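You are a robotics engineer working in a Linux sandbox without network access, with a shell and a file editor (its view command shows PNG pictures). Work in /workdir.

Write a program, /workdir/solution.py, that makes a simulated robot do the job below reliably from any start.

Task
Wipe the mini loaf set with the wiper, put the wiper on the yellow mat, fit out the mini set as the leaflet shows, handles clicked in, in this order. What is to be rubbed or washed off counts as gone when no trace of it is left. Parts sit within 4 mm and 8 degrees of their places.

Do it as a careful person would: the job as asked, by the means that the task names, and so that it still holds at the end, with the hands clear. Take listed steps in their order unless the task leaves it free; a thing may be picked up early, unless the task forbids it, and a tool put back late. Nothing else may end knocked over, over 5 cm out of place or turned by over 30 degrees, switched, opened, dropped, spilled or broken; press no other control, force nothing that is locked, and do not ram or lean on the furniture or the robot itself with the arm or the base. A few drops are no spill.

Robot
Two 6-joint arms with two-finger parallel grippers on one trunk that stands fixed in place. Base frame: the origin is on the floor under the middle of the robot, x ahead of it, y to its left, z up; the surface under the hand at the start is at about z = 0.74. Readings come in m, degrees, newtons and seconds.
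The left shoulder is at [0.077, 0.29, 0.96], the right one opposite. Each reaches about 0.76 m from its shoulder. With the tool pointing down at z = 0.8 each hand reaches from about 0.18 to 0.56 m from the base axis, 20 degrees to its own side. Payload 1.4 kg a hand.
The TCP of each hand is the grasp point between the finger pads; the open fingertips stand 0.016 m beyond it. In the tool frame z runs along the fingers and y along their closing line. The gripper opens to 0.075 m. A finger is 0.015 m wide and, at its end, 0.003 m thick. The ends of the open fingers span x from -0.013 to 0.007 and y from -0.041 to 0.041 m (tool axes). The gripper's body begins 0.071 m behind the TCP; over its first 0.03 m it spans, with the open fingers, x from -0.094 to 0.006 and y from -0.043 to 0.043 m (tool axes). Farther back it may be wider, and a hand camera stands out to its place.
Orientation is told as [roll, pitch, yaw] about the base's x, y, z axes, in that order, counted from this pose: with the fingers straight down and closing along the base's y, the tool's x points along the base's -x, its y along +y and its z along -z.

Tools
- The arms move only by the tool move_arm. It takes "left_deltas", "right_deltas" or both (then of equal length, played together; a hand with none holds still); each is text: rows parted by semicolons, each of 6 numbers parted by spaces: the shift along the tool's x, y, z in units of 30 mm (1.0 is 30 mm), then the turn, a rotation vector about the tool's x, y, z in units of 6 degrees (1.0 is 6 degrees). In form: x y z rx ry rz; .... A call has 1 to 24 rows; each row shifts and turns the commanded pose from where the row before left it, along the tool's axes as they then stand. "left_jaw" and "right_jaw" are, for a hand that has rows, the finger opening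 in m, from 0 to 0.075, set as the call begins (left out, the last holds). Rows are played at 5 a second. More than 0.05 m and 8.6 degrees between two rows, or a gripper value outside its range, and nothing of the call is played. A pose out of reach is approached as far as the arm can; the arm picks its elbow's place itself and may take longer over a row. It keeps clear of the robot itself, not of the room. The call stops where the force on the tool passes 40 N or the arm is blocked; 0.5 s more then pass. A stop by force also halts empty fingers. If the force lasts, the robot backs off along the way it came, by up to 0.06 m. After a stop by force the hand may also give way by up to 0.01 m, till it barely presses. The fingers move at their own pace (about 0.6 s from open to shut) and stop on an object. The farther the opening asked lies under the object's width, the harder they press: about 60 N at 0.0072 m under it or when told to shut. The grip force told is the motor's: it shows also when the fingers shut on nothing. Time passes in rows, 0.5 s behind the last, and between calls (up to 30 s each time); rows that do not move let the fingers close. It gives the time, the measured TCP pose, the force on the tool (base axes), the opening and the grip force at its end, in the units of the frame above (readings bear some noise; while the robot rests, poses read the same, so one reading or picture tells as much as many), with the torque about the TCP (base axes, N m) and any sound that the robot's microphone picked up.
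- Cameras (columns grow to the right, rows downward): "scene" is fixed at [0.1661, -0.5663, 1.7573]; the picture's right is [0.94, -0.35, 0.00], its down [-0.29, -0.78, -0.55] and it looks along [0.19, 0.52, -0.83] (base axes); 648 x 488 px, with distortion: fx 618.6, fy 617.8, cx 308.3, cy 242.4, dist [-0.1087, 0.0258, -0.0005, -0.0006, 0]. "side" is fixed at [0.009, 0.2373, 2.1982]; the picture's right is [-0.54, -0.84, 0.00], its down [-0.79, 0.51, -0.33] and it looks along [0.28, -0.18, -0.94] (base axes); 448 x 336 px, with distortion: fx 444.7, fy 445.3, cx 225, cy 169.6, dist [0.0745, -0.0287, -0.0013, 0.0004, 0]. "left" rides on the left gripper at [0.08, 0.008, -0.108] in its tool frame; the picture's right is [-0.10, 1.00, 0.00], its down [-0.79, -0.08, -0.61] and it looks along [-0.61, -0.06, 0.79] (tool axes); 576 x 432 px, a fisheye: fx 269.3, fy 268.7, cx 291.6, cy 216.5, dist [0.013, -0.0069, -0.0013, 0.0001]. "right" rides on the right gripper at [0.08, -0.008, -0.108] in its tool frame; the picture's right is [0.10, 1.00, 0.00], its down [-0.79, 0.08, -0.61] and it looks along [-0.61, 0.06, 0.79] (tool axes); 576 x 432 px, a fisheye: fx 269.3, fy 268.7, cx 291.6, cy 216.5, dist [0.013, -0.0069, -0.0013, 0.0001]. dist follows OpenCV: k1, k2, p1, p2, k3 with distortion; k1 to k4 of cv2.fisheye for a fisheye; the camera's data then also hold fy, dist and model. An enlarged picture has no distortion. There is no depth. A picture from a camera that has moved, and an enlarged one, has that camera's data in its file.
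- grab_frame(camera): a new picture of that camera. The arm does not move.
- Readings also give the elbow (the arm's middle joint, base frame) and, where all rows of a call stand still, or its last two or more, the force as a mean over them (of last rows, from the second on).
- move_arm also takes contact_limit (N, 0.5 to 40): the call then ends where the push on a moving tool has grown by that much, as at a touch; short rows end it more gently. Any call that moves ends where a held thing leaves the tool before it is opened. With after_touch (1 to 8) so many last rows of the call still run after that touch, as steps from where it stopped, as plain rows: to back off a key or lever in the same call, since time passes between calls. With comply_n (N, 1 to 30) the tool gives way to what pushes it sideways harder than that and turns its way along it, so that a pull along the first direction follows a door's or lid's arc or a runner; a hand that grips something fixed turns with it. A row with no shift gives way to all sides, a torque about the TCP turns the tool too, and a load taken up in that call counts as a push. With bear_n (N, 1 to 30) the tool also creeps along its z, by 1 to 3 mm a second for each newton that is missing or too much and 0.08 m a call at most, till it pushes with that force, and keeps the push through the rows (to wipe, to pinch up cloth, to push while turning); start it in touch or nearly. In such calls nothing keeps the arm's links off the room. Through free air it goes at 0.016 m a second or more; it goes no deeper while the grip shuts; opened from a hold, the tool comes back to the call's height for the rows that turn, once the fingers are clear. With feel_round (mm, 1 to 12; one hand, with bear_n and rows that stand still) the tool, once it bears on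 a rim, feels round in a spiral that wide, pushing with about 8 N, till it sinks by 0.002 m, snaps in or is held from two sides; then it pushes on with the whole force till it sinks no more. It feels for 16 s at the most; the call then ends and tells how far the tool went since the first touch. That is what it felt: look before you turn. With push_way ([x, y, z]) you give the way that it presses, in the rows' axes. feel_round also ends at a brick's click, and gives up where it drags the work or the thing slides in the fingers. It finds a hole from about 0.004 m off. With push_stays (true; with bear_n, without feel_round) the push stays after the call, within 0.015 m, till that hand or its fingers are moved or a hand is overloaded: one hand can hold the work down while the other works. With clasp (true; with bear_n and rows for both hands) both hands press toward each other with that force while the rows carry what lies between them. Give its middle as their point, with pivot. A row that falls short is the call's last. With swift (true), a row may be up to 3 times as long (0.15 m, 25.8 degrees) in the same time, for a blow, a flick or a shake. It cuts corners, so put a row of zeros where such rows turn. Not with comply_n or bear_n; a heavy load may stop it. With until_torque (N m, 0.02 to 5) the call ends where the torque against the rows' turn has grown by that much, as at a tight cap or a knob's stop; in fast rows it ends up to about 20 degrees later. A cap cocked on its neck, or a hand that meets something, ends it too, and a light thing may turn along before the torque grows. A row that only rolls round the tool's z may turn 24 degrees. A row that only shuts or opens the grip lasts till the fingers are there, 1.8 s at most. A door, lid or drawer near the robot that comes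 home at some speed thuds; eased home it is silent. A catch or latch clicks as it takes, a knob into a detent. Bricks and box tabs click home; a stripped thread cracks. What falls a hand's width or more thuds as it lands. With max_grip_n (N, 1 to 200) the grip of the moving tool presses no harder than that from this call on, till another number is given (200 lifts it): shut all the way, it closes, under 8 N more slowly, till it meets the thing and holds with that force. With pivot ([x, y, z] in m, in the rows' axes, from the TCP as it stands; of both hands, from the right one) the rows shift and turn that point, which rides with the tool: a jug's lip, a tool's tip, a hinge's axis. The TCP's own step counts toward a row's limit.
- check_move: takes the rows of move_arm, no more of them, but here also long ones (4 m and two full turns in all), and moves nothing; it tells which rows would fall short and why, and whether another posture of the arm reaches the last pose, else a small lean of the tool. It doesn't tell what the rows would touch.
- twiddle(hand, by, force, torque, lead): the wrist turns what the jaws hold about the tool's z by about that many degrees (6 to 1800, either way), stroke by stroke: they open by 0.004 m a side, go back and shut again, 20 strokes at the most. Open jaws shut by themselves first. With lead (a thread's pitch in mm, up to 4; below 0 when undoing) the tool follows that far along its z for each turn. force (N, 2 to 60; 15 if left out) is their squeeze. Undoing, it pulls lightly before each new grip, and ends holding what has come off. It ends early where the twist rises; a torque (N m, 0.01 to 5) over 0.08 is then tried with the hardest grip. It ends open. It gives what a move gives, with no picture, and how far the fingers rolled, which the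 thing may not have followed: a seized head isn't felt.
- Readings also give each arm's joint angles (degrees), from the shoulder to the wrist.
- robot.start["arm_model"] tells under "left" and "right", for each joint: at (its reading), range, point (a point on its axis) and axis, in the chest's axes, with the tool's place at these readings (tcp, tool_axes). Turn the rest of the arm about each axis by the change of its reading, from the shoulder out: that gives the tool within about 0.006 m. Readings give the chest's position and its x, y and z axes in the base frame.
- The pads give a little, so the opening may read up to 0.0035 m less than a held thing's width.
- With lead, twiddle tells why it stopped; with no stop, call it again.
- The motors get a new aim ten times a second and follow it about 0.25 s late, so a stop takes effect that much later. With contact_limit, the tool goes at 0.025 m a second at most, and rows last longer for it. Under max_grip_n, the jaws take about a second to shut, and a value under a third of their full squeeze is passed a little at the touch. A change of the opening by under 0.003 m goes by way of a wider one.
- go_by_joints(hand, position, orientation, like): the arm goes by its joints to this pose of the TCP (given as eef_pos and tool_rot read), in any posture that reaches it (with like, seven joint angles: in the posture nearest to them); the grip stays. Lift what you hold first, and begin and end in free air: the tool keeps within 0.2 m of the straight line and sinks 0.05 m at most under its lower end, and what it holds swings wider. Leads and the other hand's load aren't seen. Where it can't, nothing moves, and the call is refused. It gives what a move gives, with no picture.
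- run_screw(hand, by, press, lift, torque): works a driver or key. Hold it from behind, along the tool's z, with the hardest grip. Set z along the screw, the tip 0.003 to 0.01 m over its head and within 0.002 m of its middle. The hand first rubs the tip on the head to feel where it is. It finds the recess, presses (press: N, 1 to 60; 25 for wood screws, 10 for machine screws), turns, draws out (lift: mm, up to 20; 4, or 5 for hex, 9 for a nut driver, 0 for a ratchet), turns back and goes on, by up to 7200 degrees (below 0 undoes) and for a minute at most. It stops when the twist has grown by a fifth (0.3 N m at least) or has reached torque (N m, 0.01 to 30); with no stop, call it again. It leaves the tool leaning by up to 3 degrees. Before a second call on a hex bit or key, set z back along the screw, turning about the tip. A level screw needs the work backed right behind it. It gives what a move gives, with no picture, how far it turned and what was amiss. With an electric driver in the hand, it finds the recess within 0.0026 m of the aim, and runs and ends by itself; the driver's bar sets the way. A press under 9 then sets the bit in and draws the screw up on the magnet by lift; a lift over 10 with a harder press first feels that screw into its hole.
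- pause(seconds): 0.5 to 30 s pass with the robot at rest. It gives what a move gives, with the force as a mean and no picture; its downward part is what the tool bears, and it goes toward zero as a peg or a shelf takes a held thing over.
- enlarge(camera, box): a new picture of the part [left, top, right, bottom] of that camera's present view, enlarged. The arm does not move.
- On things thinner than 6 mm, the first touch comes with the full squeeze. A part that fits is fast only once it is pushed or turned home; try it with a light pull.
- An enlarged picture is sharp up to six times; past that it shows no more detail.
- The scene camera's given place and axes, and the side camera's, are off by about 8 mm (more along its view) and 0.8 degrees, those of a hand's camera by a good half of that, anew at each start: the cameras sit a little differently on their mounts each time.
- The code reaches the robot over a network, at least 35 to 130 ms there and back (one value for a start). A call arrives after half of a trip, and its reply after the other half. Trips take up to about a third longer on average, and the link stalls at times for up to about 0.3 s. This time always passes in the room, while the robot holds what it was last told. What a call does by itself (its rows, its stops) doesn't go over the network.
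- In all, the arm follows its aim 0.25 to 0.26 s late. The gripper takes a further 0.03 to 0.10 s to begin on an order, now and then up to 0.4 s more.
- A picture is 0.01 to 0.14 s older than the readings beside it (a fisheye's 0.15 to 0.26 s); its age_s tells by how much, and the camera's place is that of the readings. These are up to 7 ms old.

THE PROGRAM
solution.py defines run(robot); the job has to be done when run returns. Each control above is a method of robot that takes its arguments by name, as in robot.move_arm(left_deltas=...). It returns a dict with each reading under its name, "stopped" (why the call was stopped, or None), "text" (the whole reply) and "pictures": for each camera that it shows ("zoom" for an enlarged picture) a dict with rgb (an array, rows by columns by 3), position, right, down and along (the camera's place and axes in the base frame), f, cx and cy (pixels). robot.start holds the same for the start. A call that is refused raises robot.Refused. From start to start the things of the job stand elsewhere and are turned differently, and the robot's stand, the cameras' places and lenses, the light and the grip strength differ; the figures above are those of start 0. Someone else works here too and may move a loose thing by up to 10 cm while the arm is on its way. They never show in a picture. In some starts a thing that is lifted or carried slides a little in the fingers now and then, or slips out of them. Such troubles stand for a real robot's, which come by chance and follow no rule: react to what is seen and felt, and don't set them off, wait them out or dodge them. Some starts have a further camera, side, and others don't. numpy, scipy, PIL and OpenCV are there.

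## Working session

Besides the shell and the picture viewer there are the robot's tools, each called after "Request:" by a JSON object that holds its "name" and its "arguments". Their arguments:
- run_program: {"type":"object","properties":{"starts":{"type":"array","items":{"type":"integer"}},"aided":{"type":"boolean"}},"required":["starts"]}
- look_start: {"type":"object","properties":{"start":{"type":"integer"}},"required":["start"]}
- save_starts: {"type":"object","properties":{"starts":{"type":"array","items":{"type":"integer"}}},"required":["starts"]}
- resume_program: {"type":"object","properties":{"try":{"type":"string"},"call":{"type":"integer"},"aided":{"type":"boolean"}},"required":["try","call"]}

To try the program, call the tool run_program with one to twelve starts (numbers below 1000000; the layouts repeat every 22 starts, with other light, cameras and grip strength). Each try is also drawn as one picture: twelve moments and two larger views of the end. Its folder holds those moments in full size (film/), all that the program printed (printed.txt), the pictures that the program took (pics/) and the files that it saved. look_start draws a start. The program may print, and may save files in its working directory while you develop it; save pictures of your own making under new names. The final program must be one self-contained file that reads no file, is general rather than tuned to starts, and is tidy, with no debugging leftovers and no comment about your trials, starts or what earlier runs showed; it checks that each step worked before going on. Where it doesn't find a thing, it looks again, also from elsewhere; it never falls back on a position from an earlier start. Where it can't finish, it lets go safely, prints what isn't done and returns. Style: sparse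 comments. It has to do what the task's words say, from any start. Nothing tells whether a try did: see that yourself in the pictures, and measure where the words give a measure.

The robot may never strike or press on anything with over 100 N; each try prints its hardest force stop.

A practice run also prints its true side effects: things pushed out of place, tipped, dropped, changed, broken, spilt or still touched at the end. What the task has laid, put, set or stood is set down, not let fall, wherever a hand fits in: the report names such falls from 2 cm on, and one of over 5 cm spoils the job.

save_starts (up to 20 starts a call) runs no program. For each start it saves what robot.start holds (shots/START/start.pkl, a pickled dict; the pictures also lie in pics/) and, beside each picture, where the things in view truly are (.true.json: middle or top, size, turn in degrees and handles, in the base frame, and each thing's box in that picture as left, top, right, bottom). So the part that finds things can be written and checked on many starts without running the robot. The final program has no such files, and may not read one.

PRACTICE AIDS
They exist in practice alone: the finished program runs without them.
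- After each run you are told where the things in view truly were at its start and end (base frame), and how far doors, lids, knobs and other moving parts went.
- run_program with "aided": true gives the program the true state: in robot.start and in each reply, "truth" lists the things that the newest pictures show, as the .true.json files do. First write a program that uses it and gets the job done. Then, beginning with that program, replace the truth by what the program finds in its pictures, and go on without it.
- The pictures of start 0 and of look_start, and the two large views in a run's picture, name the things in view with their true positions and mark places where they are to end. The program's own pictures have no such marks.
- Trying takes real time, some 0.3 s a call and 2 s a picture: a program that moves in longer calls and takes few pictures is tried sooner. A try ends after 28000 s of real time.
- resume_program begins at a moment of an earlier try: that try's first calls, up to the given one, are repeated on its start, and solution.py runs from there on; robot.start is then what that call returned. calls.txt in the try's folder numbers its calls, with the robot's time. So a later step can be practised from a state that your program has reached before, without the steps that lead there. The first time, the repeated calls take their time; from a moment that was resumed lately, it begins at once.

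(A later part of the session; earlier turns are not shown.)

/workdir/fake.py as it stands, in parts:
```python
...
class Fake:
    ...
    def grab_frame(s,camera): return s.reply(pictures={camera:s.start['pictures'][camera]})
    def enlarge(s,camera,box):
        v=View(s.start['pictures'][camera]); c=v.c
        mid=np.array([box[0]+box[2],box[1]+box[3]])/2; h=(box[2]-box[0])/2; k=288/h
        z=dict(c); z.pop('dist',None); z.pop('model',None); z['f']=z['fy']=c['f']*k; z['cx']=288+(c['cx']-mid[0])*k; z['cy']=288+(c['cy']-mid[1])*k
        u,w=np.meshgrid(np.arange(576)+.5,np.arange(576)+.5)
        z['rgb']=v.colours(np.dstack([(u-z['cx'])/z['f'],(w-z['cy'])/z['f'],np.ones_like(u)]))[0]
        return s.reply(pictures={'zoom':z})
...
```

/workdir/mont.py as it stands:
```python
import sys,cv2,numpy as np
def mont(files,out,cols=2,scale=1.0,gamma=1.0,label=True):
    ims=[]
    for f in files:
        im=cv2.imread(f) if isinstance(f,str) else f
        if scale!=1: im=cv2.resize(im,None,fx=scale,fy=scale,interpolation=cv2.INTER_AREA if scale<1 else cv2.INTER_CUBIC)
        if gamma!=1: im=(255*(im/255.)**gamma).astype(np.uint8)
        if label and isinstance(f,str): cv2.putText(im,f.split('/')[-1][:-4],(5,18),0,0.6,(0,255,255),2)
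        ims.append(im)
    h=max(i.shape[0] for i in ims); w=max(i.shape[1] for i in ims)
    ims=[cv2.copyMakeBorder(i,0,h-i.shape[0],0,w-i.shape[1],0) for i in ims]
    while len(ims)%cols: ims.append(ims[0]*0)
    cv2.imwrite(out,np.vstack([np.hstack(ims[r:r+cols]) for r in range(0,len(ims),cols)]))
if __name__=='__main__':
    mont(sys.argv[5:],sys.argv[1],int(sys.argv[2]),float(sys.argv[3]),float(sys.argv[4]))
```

View /workdir/tmp/a.png

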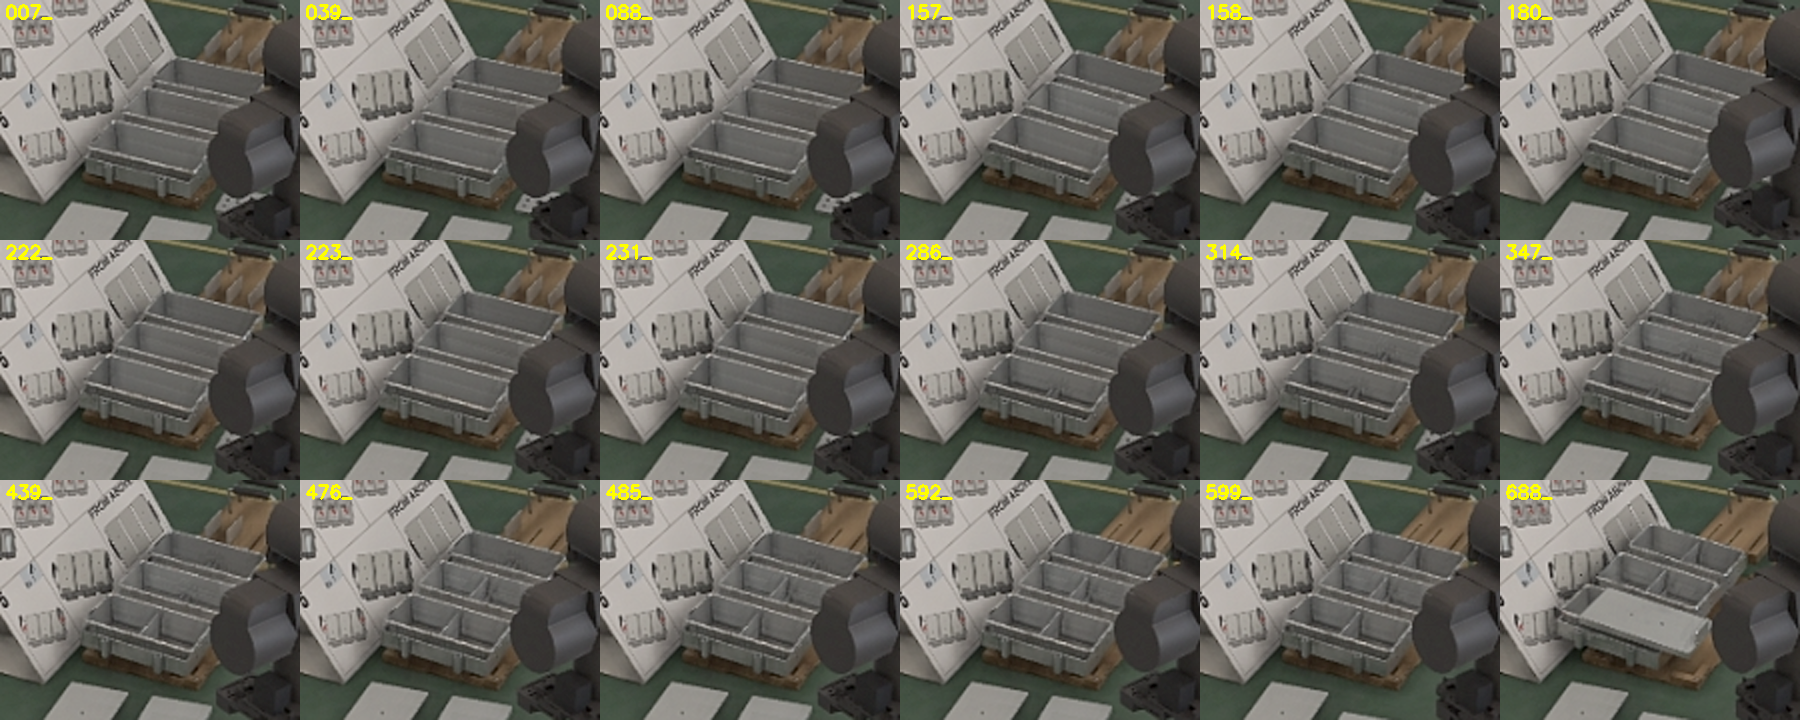

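```bash
cd /workdir && awk 'NR>=68 && NR<=185 {printf "%s:%.1f%s ", $1, $2-p, ($4=="move_arm"?"":"("substr($4,1,4)")")} {p=$2}' runs/036_start98/calls.txt; P=runs/036_start98/pics; ./py mont.py tmp/a.png 3 1.0 0.7 $P/024_left.png $P/162_left.png $P/256_left.png $P/034_right.png $P/176_right.png $P/281_left.png
```

```text
68:0.2(grab) 69:0.1(grab) 70:5.5 71:2.5 72:1.1(paus) 73:0.1(grab) 74:1.7 75:1.2 76:6.3 77:2.4 78:5.8 79:0.9 80:2.2 81:5.5 82:5.4 83:5.5 84:2.2 85:5.5 86:5.5 87:5.4 88:2.4 89:1.0 90:0.8 91:0.8 92:0.8 93:0.9 94:0.8 95:0.8 96:0.9 97:0.8 98:0.8 99:4.2 100:2.2 101:5.5 102:5.4 103:5.6 104:2.4 105:5.5 106:5.4 107:5.4 108:2.3 109:1.0 110:0.8 111:0.9 112:0.8 113:0.8 114:1.0 115:0.8 116:0.9 117:0.8 118:0.8 119:4.5 120:1.8 121:1.6 122:1.9 123:5.4 124:2.5 125:1.1(paus) 126:0.1(grab) 127:0.5(grab) 128:0.1(grab) 129:4.3 130:1.1(paus) 131:0.2(grab) 132:0.4(enla) 133:1.9 134:1.1(paus) 135:0.1(grab) 136:0.4(enla) 137:2.4 138:1.1(paus) 139:0.1(grab) 140:0.4(enla) 141:5.1 142:4.8 143:1.1(paus) 144:0.2(grab) 145:0.3(enla) 146:6.0 147:1.1(paus) 148:0.1(grab) 149:0.1(grab) 150:5.6 151:2.4 152:1.1(paus) 153:0.1(grab) 154:2.0 155:1.4 156:6.3 157:2.4 158:5.9 159:0.8 160:2.2 161:5.5 162:5.4 163:5.4 164:2.4 165:5.5 166:5.4 167:5.4 168:2.3 169:1.0 170:0.8 171:0.9 172:0.8 173:0.8 174:0.8 175:0.9 176:0.8 177:0.8 178:0.9 179:4.5 180:1.9 181:1.6 182:1.8 183:5.5 184:2.4 185:1.1(paus) 
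```

View /workdir/tmp/a.png

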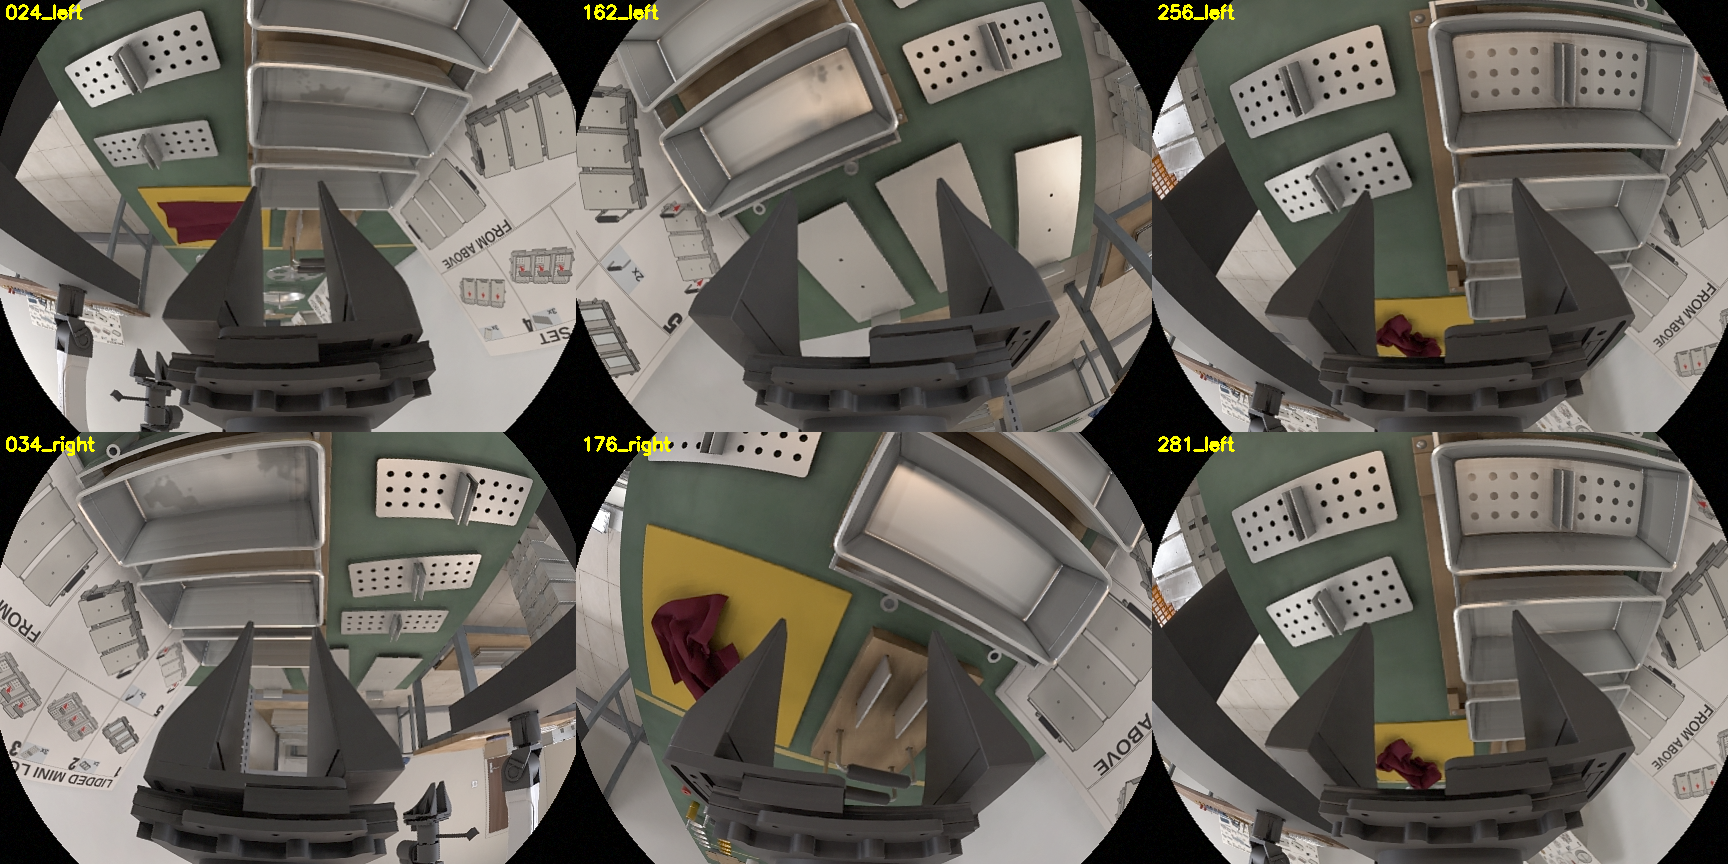

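```bash
cd /workdir && cat > solution.py <<'EOF'
def run(robot):
    print([l for l in robot.start['text'].split('\n') if l.startswith(('left_eef', 'left_tool', 'left_wrist', 'left_gripper_w'))])
    robot.grab_frame(camera='left')
    robot.enlarge(camera='scene', box=[180, 180, 320, 320])
EOF
```

```text
(no output)
```

Request:
{"name": "resume_program", "arguments": {"try": "036_start98", "call": 88}}

```text
start 98: the program ran to its end; ended at 210 s after 2 calls; force stops 0; side effects: ls rag is still touched; picture: runs/037_start98/film.png
truly, at the start (base frame, m): wiper middle [0.384, -0.216, 0.751]; mini loaf set middle [0.54, 0.06, 0.772], turned -90.0 degrees; yellow mat top [0.385, -0.218, 0.744], turned -90.0 degrees; pierced false floor middle [0.362, 0.168, 0.752], turned -87.0 degrees; tin divider middle [0.522, -0.174, 0.764], turned -90.0 degrees; mini sliding lid middle [0.33, 0.353, 0.755], turned 176.0 degrees; pierced false floor middle [0.359, 0.077, 0.752], turned -79.0 degrees; tin divider middle [0.56, -0.174, 0.764], turned -90.0 degrees; mini sliding lid middle [0.448, 0.325, 0.755], turned -174.0 degrees; pierced false floor middle [0.346, -0.026, 0.752], turned -85.0 degrees; tin divider middle [0.598, -0.174, 0.764], turned -90.0 degrees; mini sliding lid middle [0.564, 0.34, 0.755], turned -175.0 degrees; carrying handle middle [0.56, -0.244, 0.778], turned -90.0 degrees; carrying handle middle [0.56, -0.286, 0.778], turned -90.0 degrees; red spacer middle [0.325, -0.565, 0.752], turned 180.0 degrees; five-hole plate middle [0.385, -0.435, 0.748], turned -65.0 degrees
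truly, at the end (base frame, m): wiper middle [0.553, 0.155, 0.764]; mini loaf set middle [0.538, 0.058, 0.772], turned -90.0 degrees; yellow mat top [0.385, -0.218, 0.744], turned -90.0 degrees; pierced false floor middle [0.362, 0.168, 0.752], turned -87.0 degrees; tin divider middle [0.522, -0.174, 0.764], turned -90.0 degrees; mini sliding lid middle [0.33, 0.353, 0.755], turned 176.0 degrees; pierced false floor middle [0.359, 0.077, 0.752], turned -79.0 degrees; tin divider middle [0.56, -0.174, 0.764], turned -90.0 degrees; mini sliding lid middle [0.448, 0.325, 0.755], turned -174.0 degrees; pierced false floor middle [0.346, -0.026, 0.752], turned -85.0 degrees; tin divider middle [0.598, -0.174, 0.764], turned -90.0 degrees; mini sliding lid middle [0.564, 0.34, 0.755], turned -175.0 degrees; carrying handle middle [0.56, -0.244, 0.778], turned -90.0 degrees; carrying handle middle [0.56, -0.286, 0.778], turned -90.0 degrees; leaflet middle [0.747, 0.06, 0.873], turned -90.0 degrees; red spacer middle [0.325, -0.565, 0.752], turned 180.0 degrees
['left_eef_pos: [0.5463, 0.1531, 0.7667]', 'left_tool_rot: [-4.0, -17.6, 1.4]', 'left_wrist_force: [2.2, -1.0, 1.4]', 'left_gripper_width: 0.0033']
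```

```bash
cd /workdir && cp old/final_034.py solution.py
P=runs/036_start98/pics; L=$(ls $P/*_left.png $P/*_right.png | xargs -n1 basename | sort -n | tail -12 | sed -n '1p;6p;10p;12p' | sed "s#^#$P/#"); ./py mont.py tmp/a.png 2 1.2 0.7 $L; grep -h "scene z loaf set" runs/03[23]*/log.txt | awk '{print $3, int($9*10)/10}' | sort | uniq -c; grep -hE "(left|right) w loaf set" runs/03[23]*/log.txt | awk '{print $3, int($9*10)/10}' | sort | uniq -c
```

```text
      9 see 0.4
     51 see 0.5
    211 see 0.6
     49 see 0.7
     13 NOSEE 0.3
      2 NOSEE 0.4
      1 NOSEE 0.5
      5 NOSEE 0.6
      1 NOSEE 0.7
      2 NOSEE 0.8
    132 see 0.4
    816 see 0.5
    400 see 0.6
     48 see 0.7
      2 see 0.8
```

View /workdir/tmp/a.png

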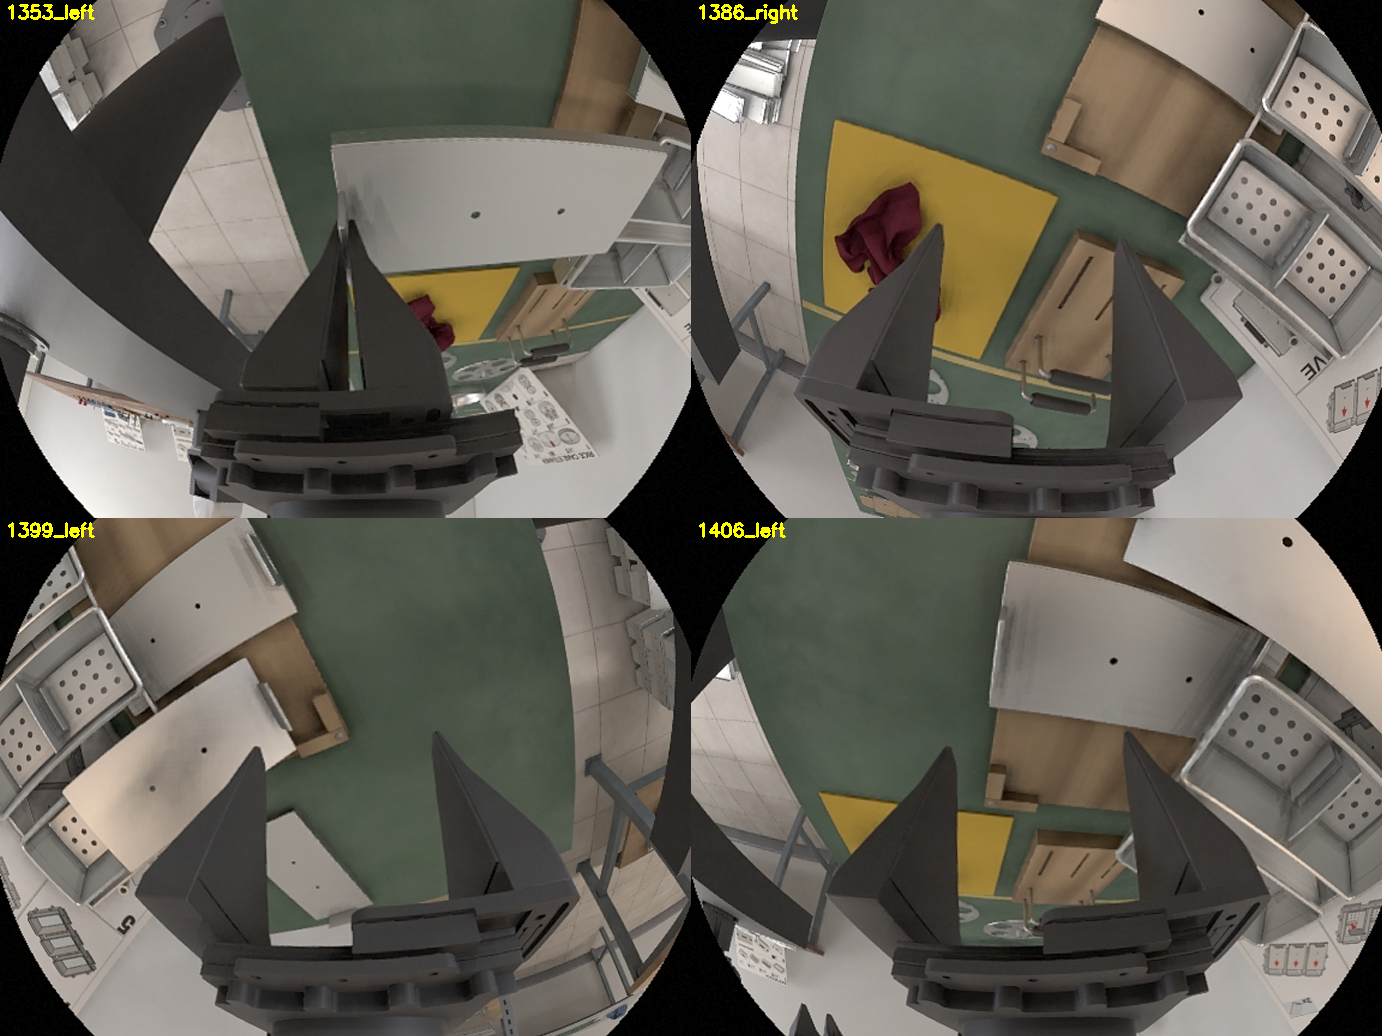

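```bash
cd /workdir && diff -q solution.py old/final_034.py; wc -l solution.py src/*.py && cat src/i_wipe.py
```

```text
  2099 solution.py
   124 src/a_geom.py
   406 src/b_vision.py
   165 src/c_shapes.py
    90 src/d_belief.py
   237 src/e_arm.py
    76 src/f_kinds.py
   192 src/g_cell.py
   373 src/h_hands.py
   201 src/i_wipe.py
   258 src/j_job.py
    14 src/k_run.py
   170 src/z_dev.py
  4405 total


# ---------------------------------------------------------------- wiping

TINS = (PITCH, 0.0, -PITCH)
ACROSS = [1, 0, -1, 0, 1, 0, -1]
LANES = [(1, 0), (0, 0), (-1, 0), (-1, 1), (0, 1), *[(1, j) for j in ACROSS], (0, -1), *[(-1, -j) for j in ACROSS], (0, 0)]
CLOTH_OPENING, CLOTH_WIDTH = 0.06, 0.002
SET_PLAY = spread([1.2, 1.2, 0], [0, 0, 0.3])


def blots(rgb):
    """How much darker each cell of a tin's floor is than its surroundings, less the shading along the walls."""
    light = cv2.GaussianBlur(np.log(rgb.astype(np.float32).mean(2) + 10), (0, 0), 1.4)
    for size in ((1, 41), (41, 1)):
        light = light - ndimage.median_filter(light, size, mode='mirror')
    return -light


class Wiper(Hands):

    def strokes(self, arm, tin):
        """Tool poses with the fingertips on the middle, the sides and the corners of a tin's floor, and their cost."""
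        yaw, lean, roll, share = grid((-20, -10, 0, 10, 20), np.arange(0, 37, 4), np.arange(-18, 19, 3), (1, 0.88, 0.75))
        room, poses, total = self.room(), {}, 0.0
        for i, j in set(LANES):
            x, y = 60 * i * share, 18 * j * share
            T = self.set.pose @ tips(x, tin + y, TIN_Z + 7, yaw, lean, roll)
            cost = (room.strain(arm, T, 0.003, -3) + 40 * (1 - share) + (yaw / 15) ** 2
                    + ((lean - 18 - 15 * i) / 10) ** 2 + ((roll - 9 * j) / 8) ** 2)
            best = cost.argmin()
            poses[i, j], total = raised(T[best], -7), total + cost[best]
        return poses, total

    def reaching(self, arm, middle, height):
        """The best pose with the open fingertips at a height and near a point, and its cost."""
        shifts = np.array([0, -12, 12, -24, 24, -38, 38])
        x, y, yaw, lean = grid(shifts, shifts, np.arange(-90, 91, 15), (8, 18, 28, 36, 43, 49))
        T, room = tips(middle[0] / MM + x, middle[1] / MM + y, TABLE / MM + height, yaw, lean), self.room(self.mat)
        cost = sum(room.strain(arm, raised(T, z), CLOTH_OPENING) for z in (6, 60)) / 2
        cost += (yaw / 45) ** 2 + ((lean - 15) / 20) ** 2 + np.hypot(x, y) / 8
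        return cost.min(), T[cost.argmin()]

    def find_cloth(self):
        for view, _ in self.lookouts():
            cells = self.cloth_cells(view)
            if cells is not None:
                return cells
        raise Stuck('the wiper is nowhere to be seen')

    def take_cloth(self, arm, cells):
        """Pinches the cloth up by its middle; False where that fails or is too far for this arm."""
        for _ in range(3):
            cost, pose = self.reaching(arm, cells.mean(0), 4)
            note('pinch', arm.name, cost, cells.mean(0) * 1000, len(cells), pose[:3, 3] * 1000, yaw_of(pose @ HALF_TURN), 180 - tilt_of(pose))  # dev
            if not np.isfinite(cost):
                return False
            self.travel(arm, raised(pose, 75), 0.075)
            view = self.picture(arm)
            self.see(view, self.set)
            near = self.cloth_cells(view)
            note('cloth near', None if near is None else (near.mean(0) * 1000, len(near)), view=view)  # dev
            if near is None:
                return False
            if norm(near.mean(0) - cells.mean(0)) < 0.025:
                arm.line(raised(pose, 10), jaw=CLOTH_OPENING)
                arm.line(raised(pose, -8), step=6, free=False)
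                arm.send([arm.command] * 4, 0)
                arm.line(raised(pose, 30), raised(pose, 110))
                note('pinched', arm.width)  # dev
                arm.grip_width, arm.heard = CLOTH_WIDTH, ''
                self.put(self.cloth, np.eye(4), ON_TABLE, arm)
                self.check(arm)
                return True
            cells = near
        return False

    def lay_cloth(self, arm, shift=(0, 0, 0)):
        """Lays the cloth on the mat, as near to a point shifted from its middle as the arm gets."""
        pose = self.reaching(arm, self.mat.pose[:3, 3] + shift, 16)[1]
        note('lay', arm.name, pose[:3, 3] * 1000, yaw_of(pose @ HALF_TURN), 180 - tilt_of(pose))  # dev
        self.travel(arm, raised(pose, 90))
        arm.line(pose)
        self.check(arm)
        arm.send([arm.command] * 3, CLOTH_OPENING)
        self.lose(self.cloth)
        arm.line(raised(pose, 80), jaw=0.075)

    def move_cloth(self, cells, shift=(0, 0, 0)):
        """Takes the cloth to the mat with the arm that does it best."""
        here, there = cells.mean(0), self.mat.pose[:3, 3]
        arm = min(self.arms, key=lambda arm: self.reaching(arm, here, 4)[0] + min(20, self.reaching(arm, there, 16)[0]))
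        try:
            if self.take_cloth(arm, cells):
                self.lay_cloth(arm, shift)
        except Astray:
            self.drop(self.cloth)

    def tug(self, arm, goal, mm):
        """Moves step by step; False where the soft arm is held back by so many mm."""
        start = arm.placed(arm.meant)
        for share in np.linspace(0, 1, int(gap(start, goal)[0] / 14) + 2)[1:]:
            self.check(arm)
            aim = between(start, goal, share)
            arm.line(aim, free=False)
            lag = (aim - arm.pose)[:3, 3] / MM
            note('tug', lag)  # dev
            if lag @ unit((goal - start)[:3, 3]) > mm or norm(lag) > 25:
                return False
        return True

    def draw_out(self, arm, middle):
        """Lifts the cloth from a tin. One that has caught would take the set along, so it is pulled free sideways."""
        pulls = [offset(y=120), offset(y=-120), offset(x=-120)]
        arm.line(raised(middle, 8), free=False)
        while not self.tug(arm, raised(middle, 125), 9):
            if not pulls:
                raise Astray(self.cloth)
            low = raised(middle, np.clip((arm.pose - middle)[2, 3] / MM - 6, 5, 62))
            arm.line(low, free=False)
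            self.tug(arm, pulls.pop(0) @ low, 22)
            arm.line(low, free=False)

    def scrub(self, arm, tin):
        poses = self.strokes(arm, tin)[0]
        self.travel(arm, raised(poses[0, 0], 115))
        arm.line(raised(poses[0, 0], 4))
        for way in (1, -1):
            self.check(arm)
            goals = [raised(offset(*self.set.pose[:3, :2] @ [12 * i, 14 * j * way]) @ poses[i, j * way], -9) for i, j in LANES]
            arm.line(*goals, step=14, free=False)
            note('wiped', arm.force, arm.width)  # dev
            self.doubt(self.set, SET_PLAY)
        self.draw_out(arm, poses[0, 0])

    def scrub_all(self, tins):
        """Each tin is scrubbed by the arm that reaches it best; the right one leaves the cloth where the left gets it."""
        arms = {tin: min(self.arms, key=lambda arm: self.strokes(arm, tin)[1]) for tin in tins}
        note('wipers', [arm.name for arm in arms.values()])  # dev
        handover = (-0.025, 0.04, 0) if self.mat.pose[1, 3] < -0.24 else (0, 0, 0)
        for _ in range(8):
            arm, cells = self.right if self.right in arms.values() else self.left, self.find_cloth()
            if self.reaching(arm, cells.mean(0), 4)[0] > 14 and self.share_on_mat(cells) < 0.5:
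                self.move_cloth(cells, handover)
                continue
            try:
                if self.take_cloth(arm, cells):
                    for tin in [tin for tin in arms if arms[tin] is arm]:
                        self.scrub(arm, tin)
                        del arms[tin]
                    self.lay_cloth(arm, handover if arms else (0, 0, 0))
                elif arm is self.left:
                    self.move_cloth(self.find_cloth(), handover)
            except Astray:
                self.drop(self.cloth)
                checkpoint(self, 'cloth astray')  # dev
            if not arms:
                return
        raise Stuck('the wiper cannot be held')

    def share_on_mat(self, cells):
        return (np.abs(apply(inv(self.mat.pose), cells)[:, :2]) < self.mat.shape.halves[0, :2]).all(1).mean()

    def stow_cloth(self):
        for needed in (0.92, 0.92, 0.8, 0.7, 0.6):
            cells = self.find_cloth()
            note('on mat', self.share_on_mat(cells), cells.mean(0) * 1000, len(cells))  # dev
            if self.share_on_mat(cells) > needed:
                return
            self.move_cloth(cells)
        raise Stuck('the wiper does not stay on the mat')

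    def stained(self, tin):
        def floor(inset, cell):
            area = np.array([inset - TIN_X, TIN_X - inset, tin + inset - TIN_Y, tin + TIN_Y - inset])
            return apply(self.set.pose, level_grid(area * MM, TIN_Z * MM, cell * MM))

        for arm in self.overlooks(floor(1, 10.7).reshape(-1, 3), 2):
            view = self.picture(arm)
            self.see_fingers(view)
            self.see(view, self.set)
            view = self.picture(arm, floor(0, 5).reshape(-1, 3))
            self.see(view, self.set)
            dark = blots(view.colours(apply(inv(arm.camera), floor(5, 0.5)))[0])
            cv2.imwrite('tin%03d_%d.png' % (DEV['calls'], tin), view.colours(apply(inv(arm.camera), floor(-5, 0.5)))[0][::-1, :, ::-1])  # dev
            note('stain', tin, '%.3f' % dark.max(), (dark > 0.02).sum(), (dark > 0.03).sum())  # dev
            if (dark > 0.03).sum() < 25:
                return False
        return True

    def wipe(self):
        dirty = TINS
        for _ in range(3):
            self.scrub_all(dirty)
            if not any(self.see(view, self.set) for view, _ in self.lookouts(self.set.pose[:3, 3])):
                raise Stuck('the loaf set has left its place')
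            self.stow_cloth()
            dirty = [tin for tin in dirty if self.stained(tin)]
            if not dirty:
                return
        print('Dark traces still show in %d of the tins after three wipes.' % len(dirty))
```

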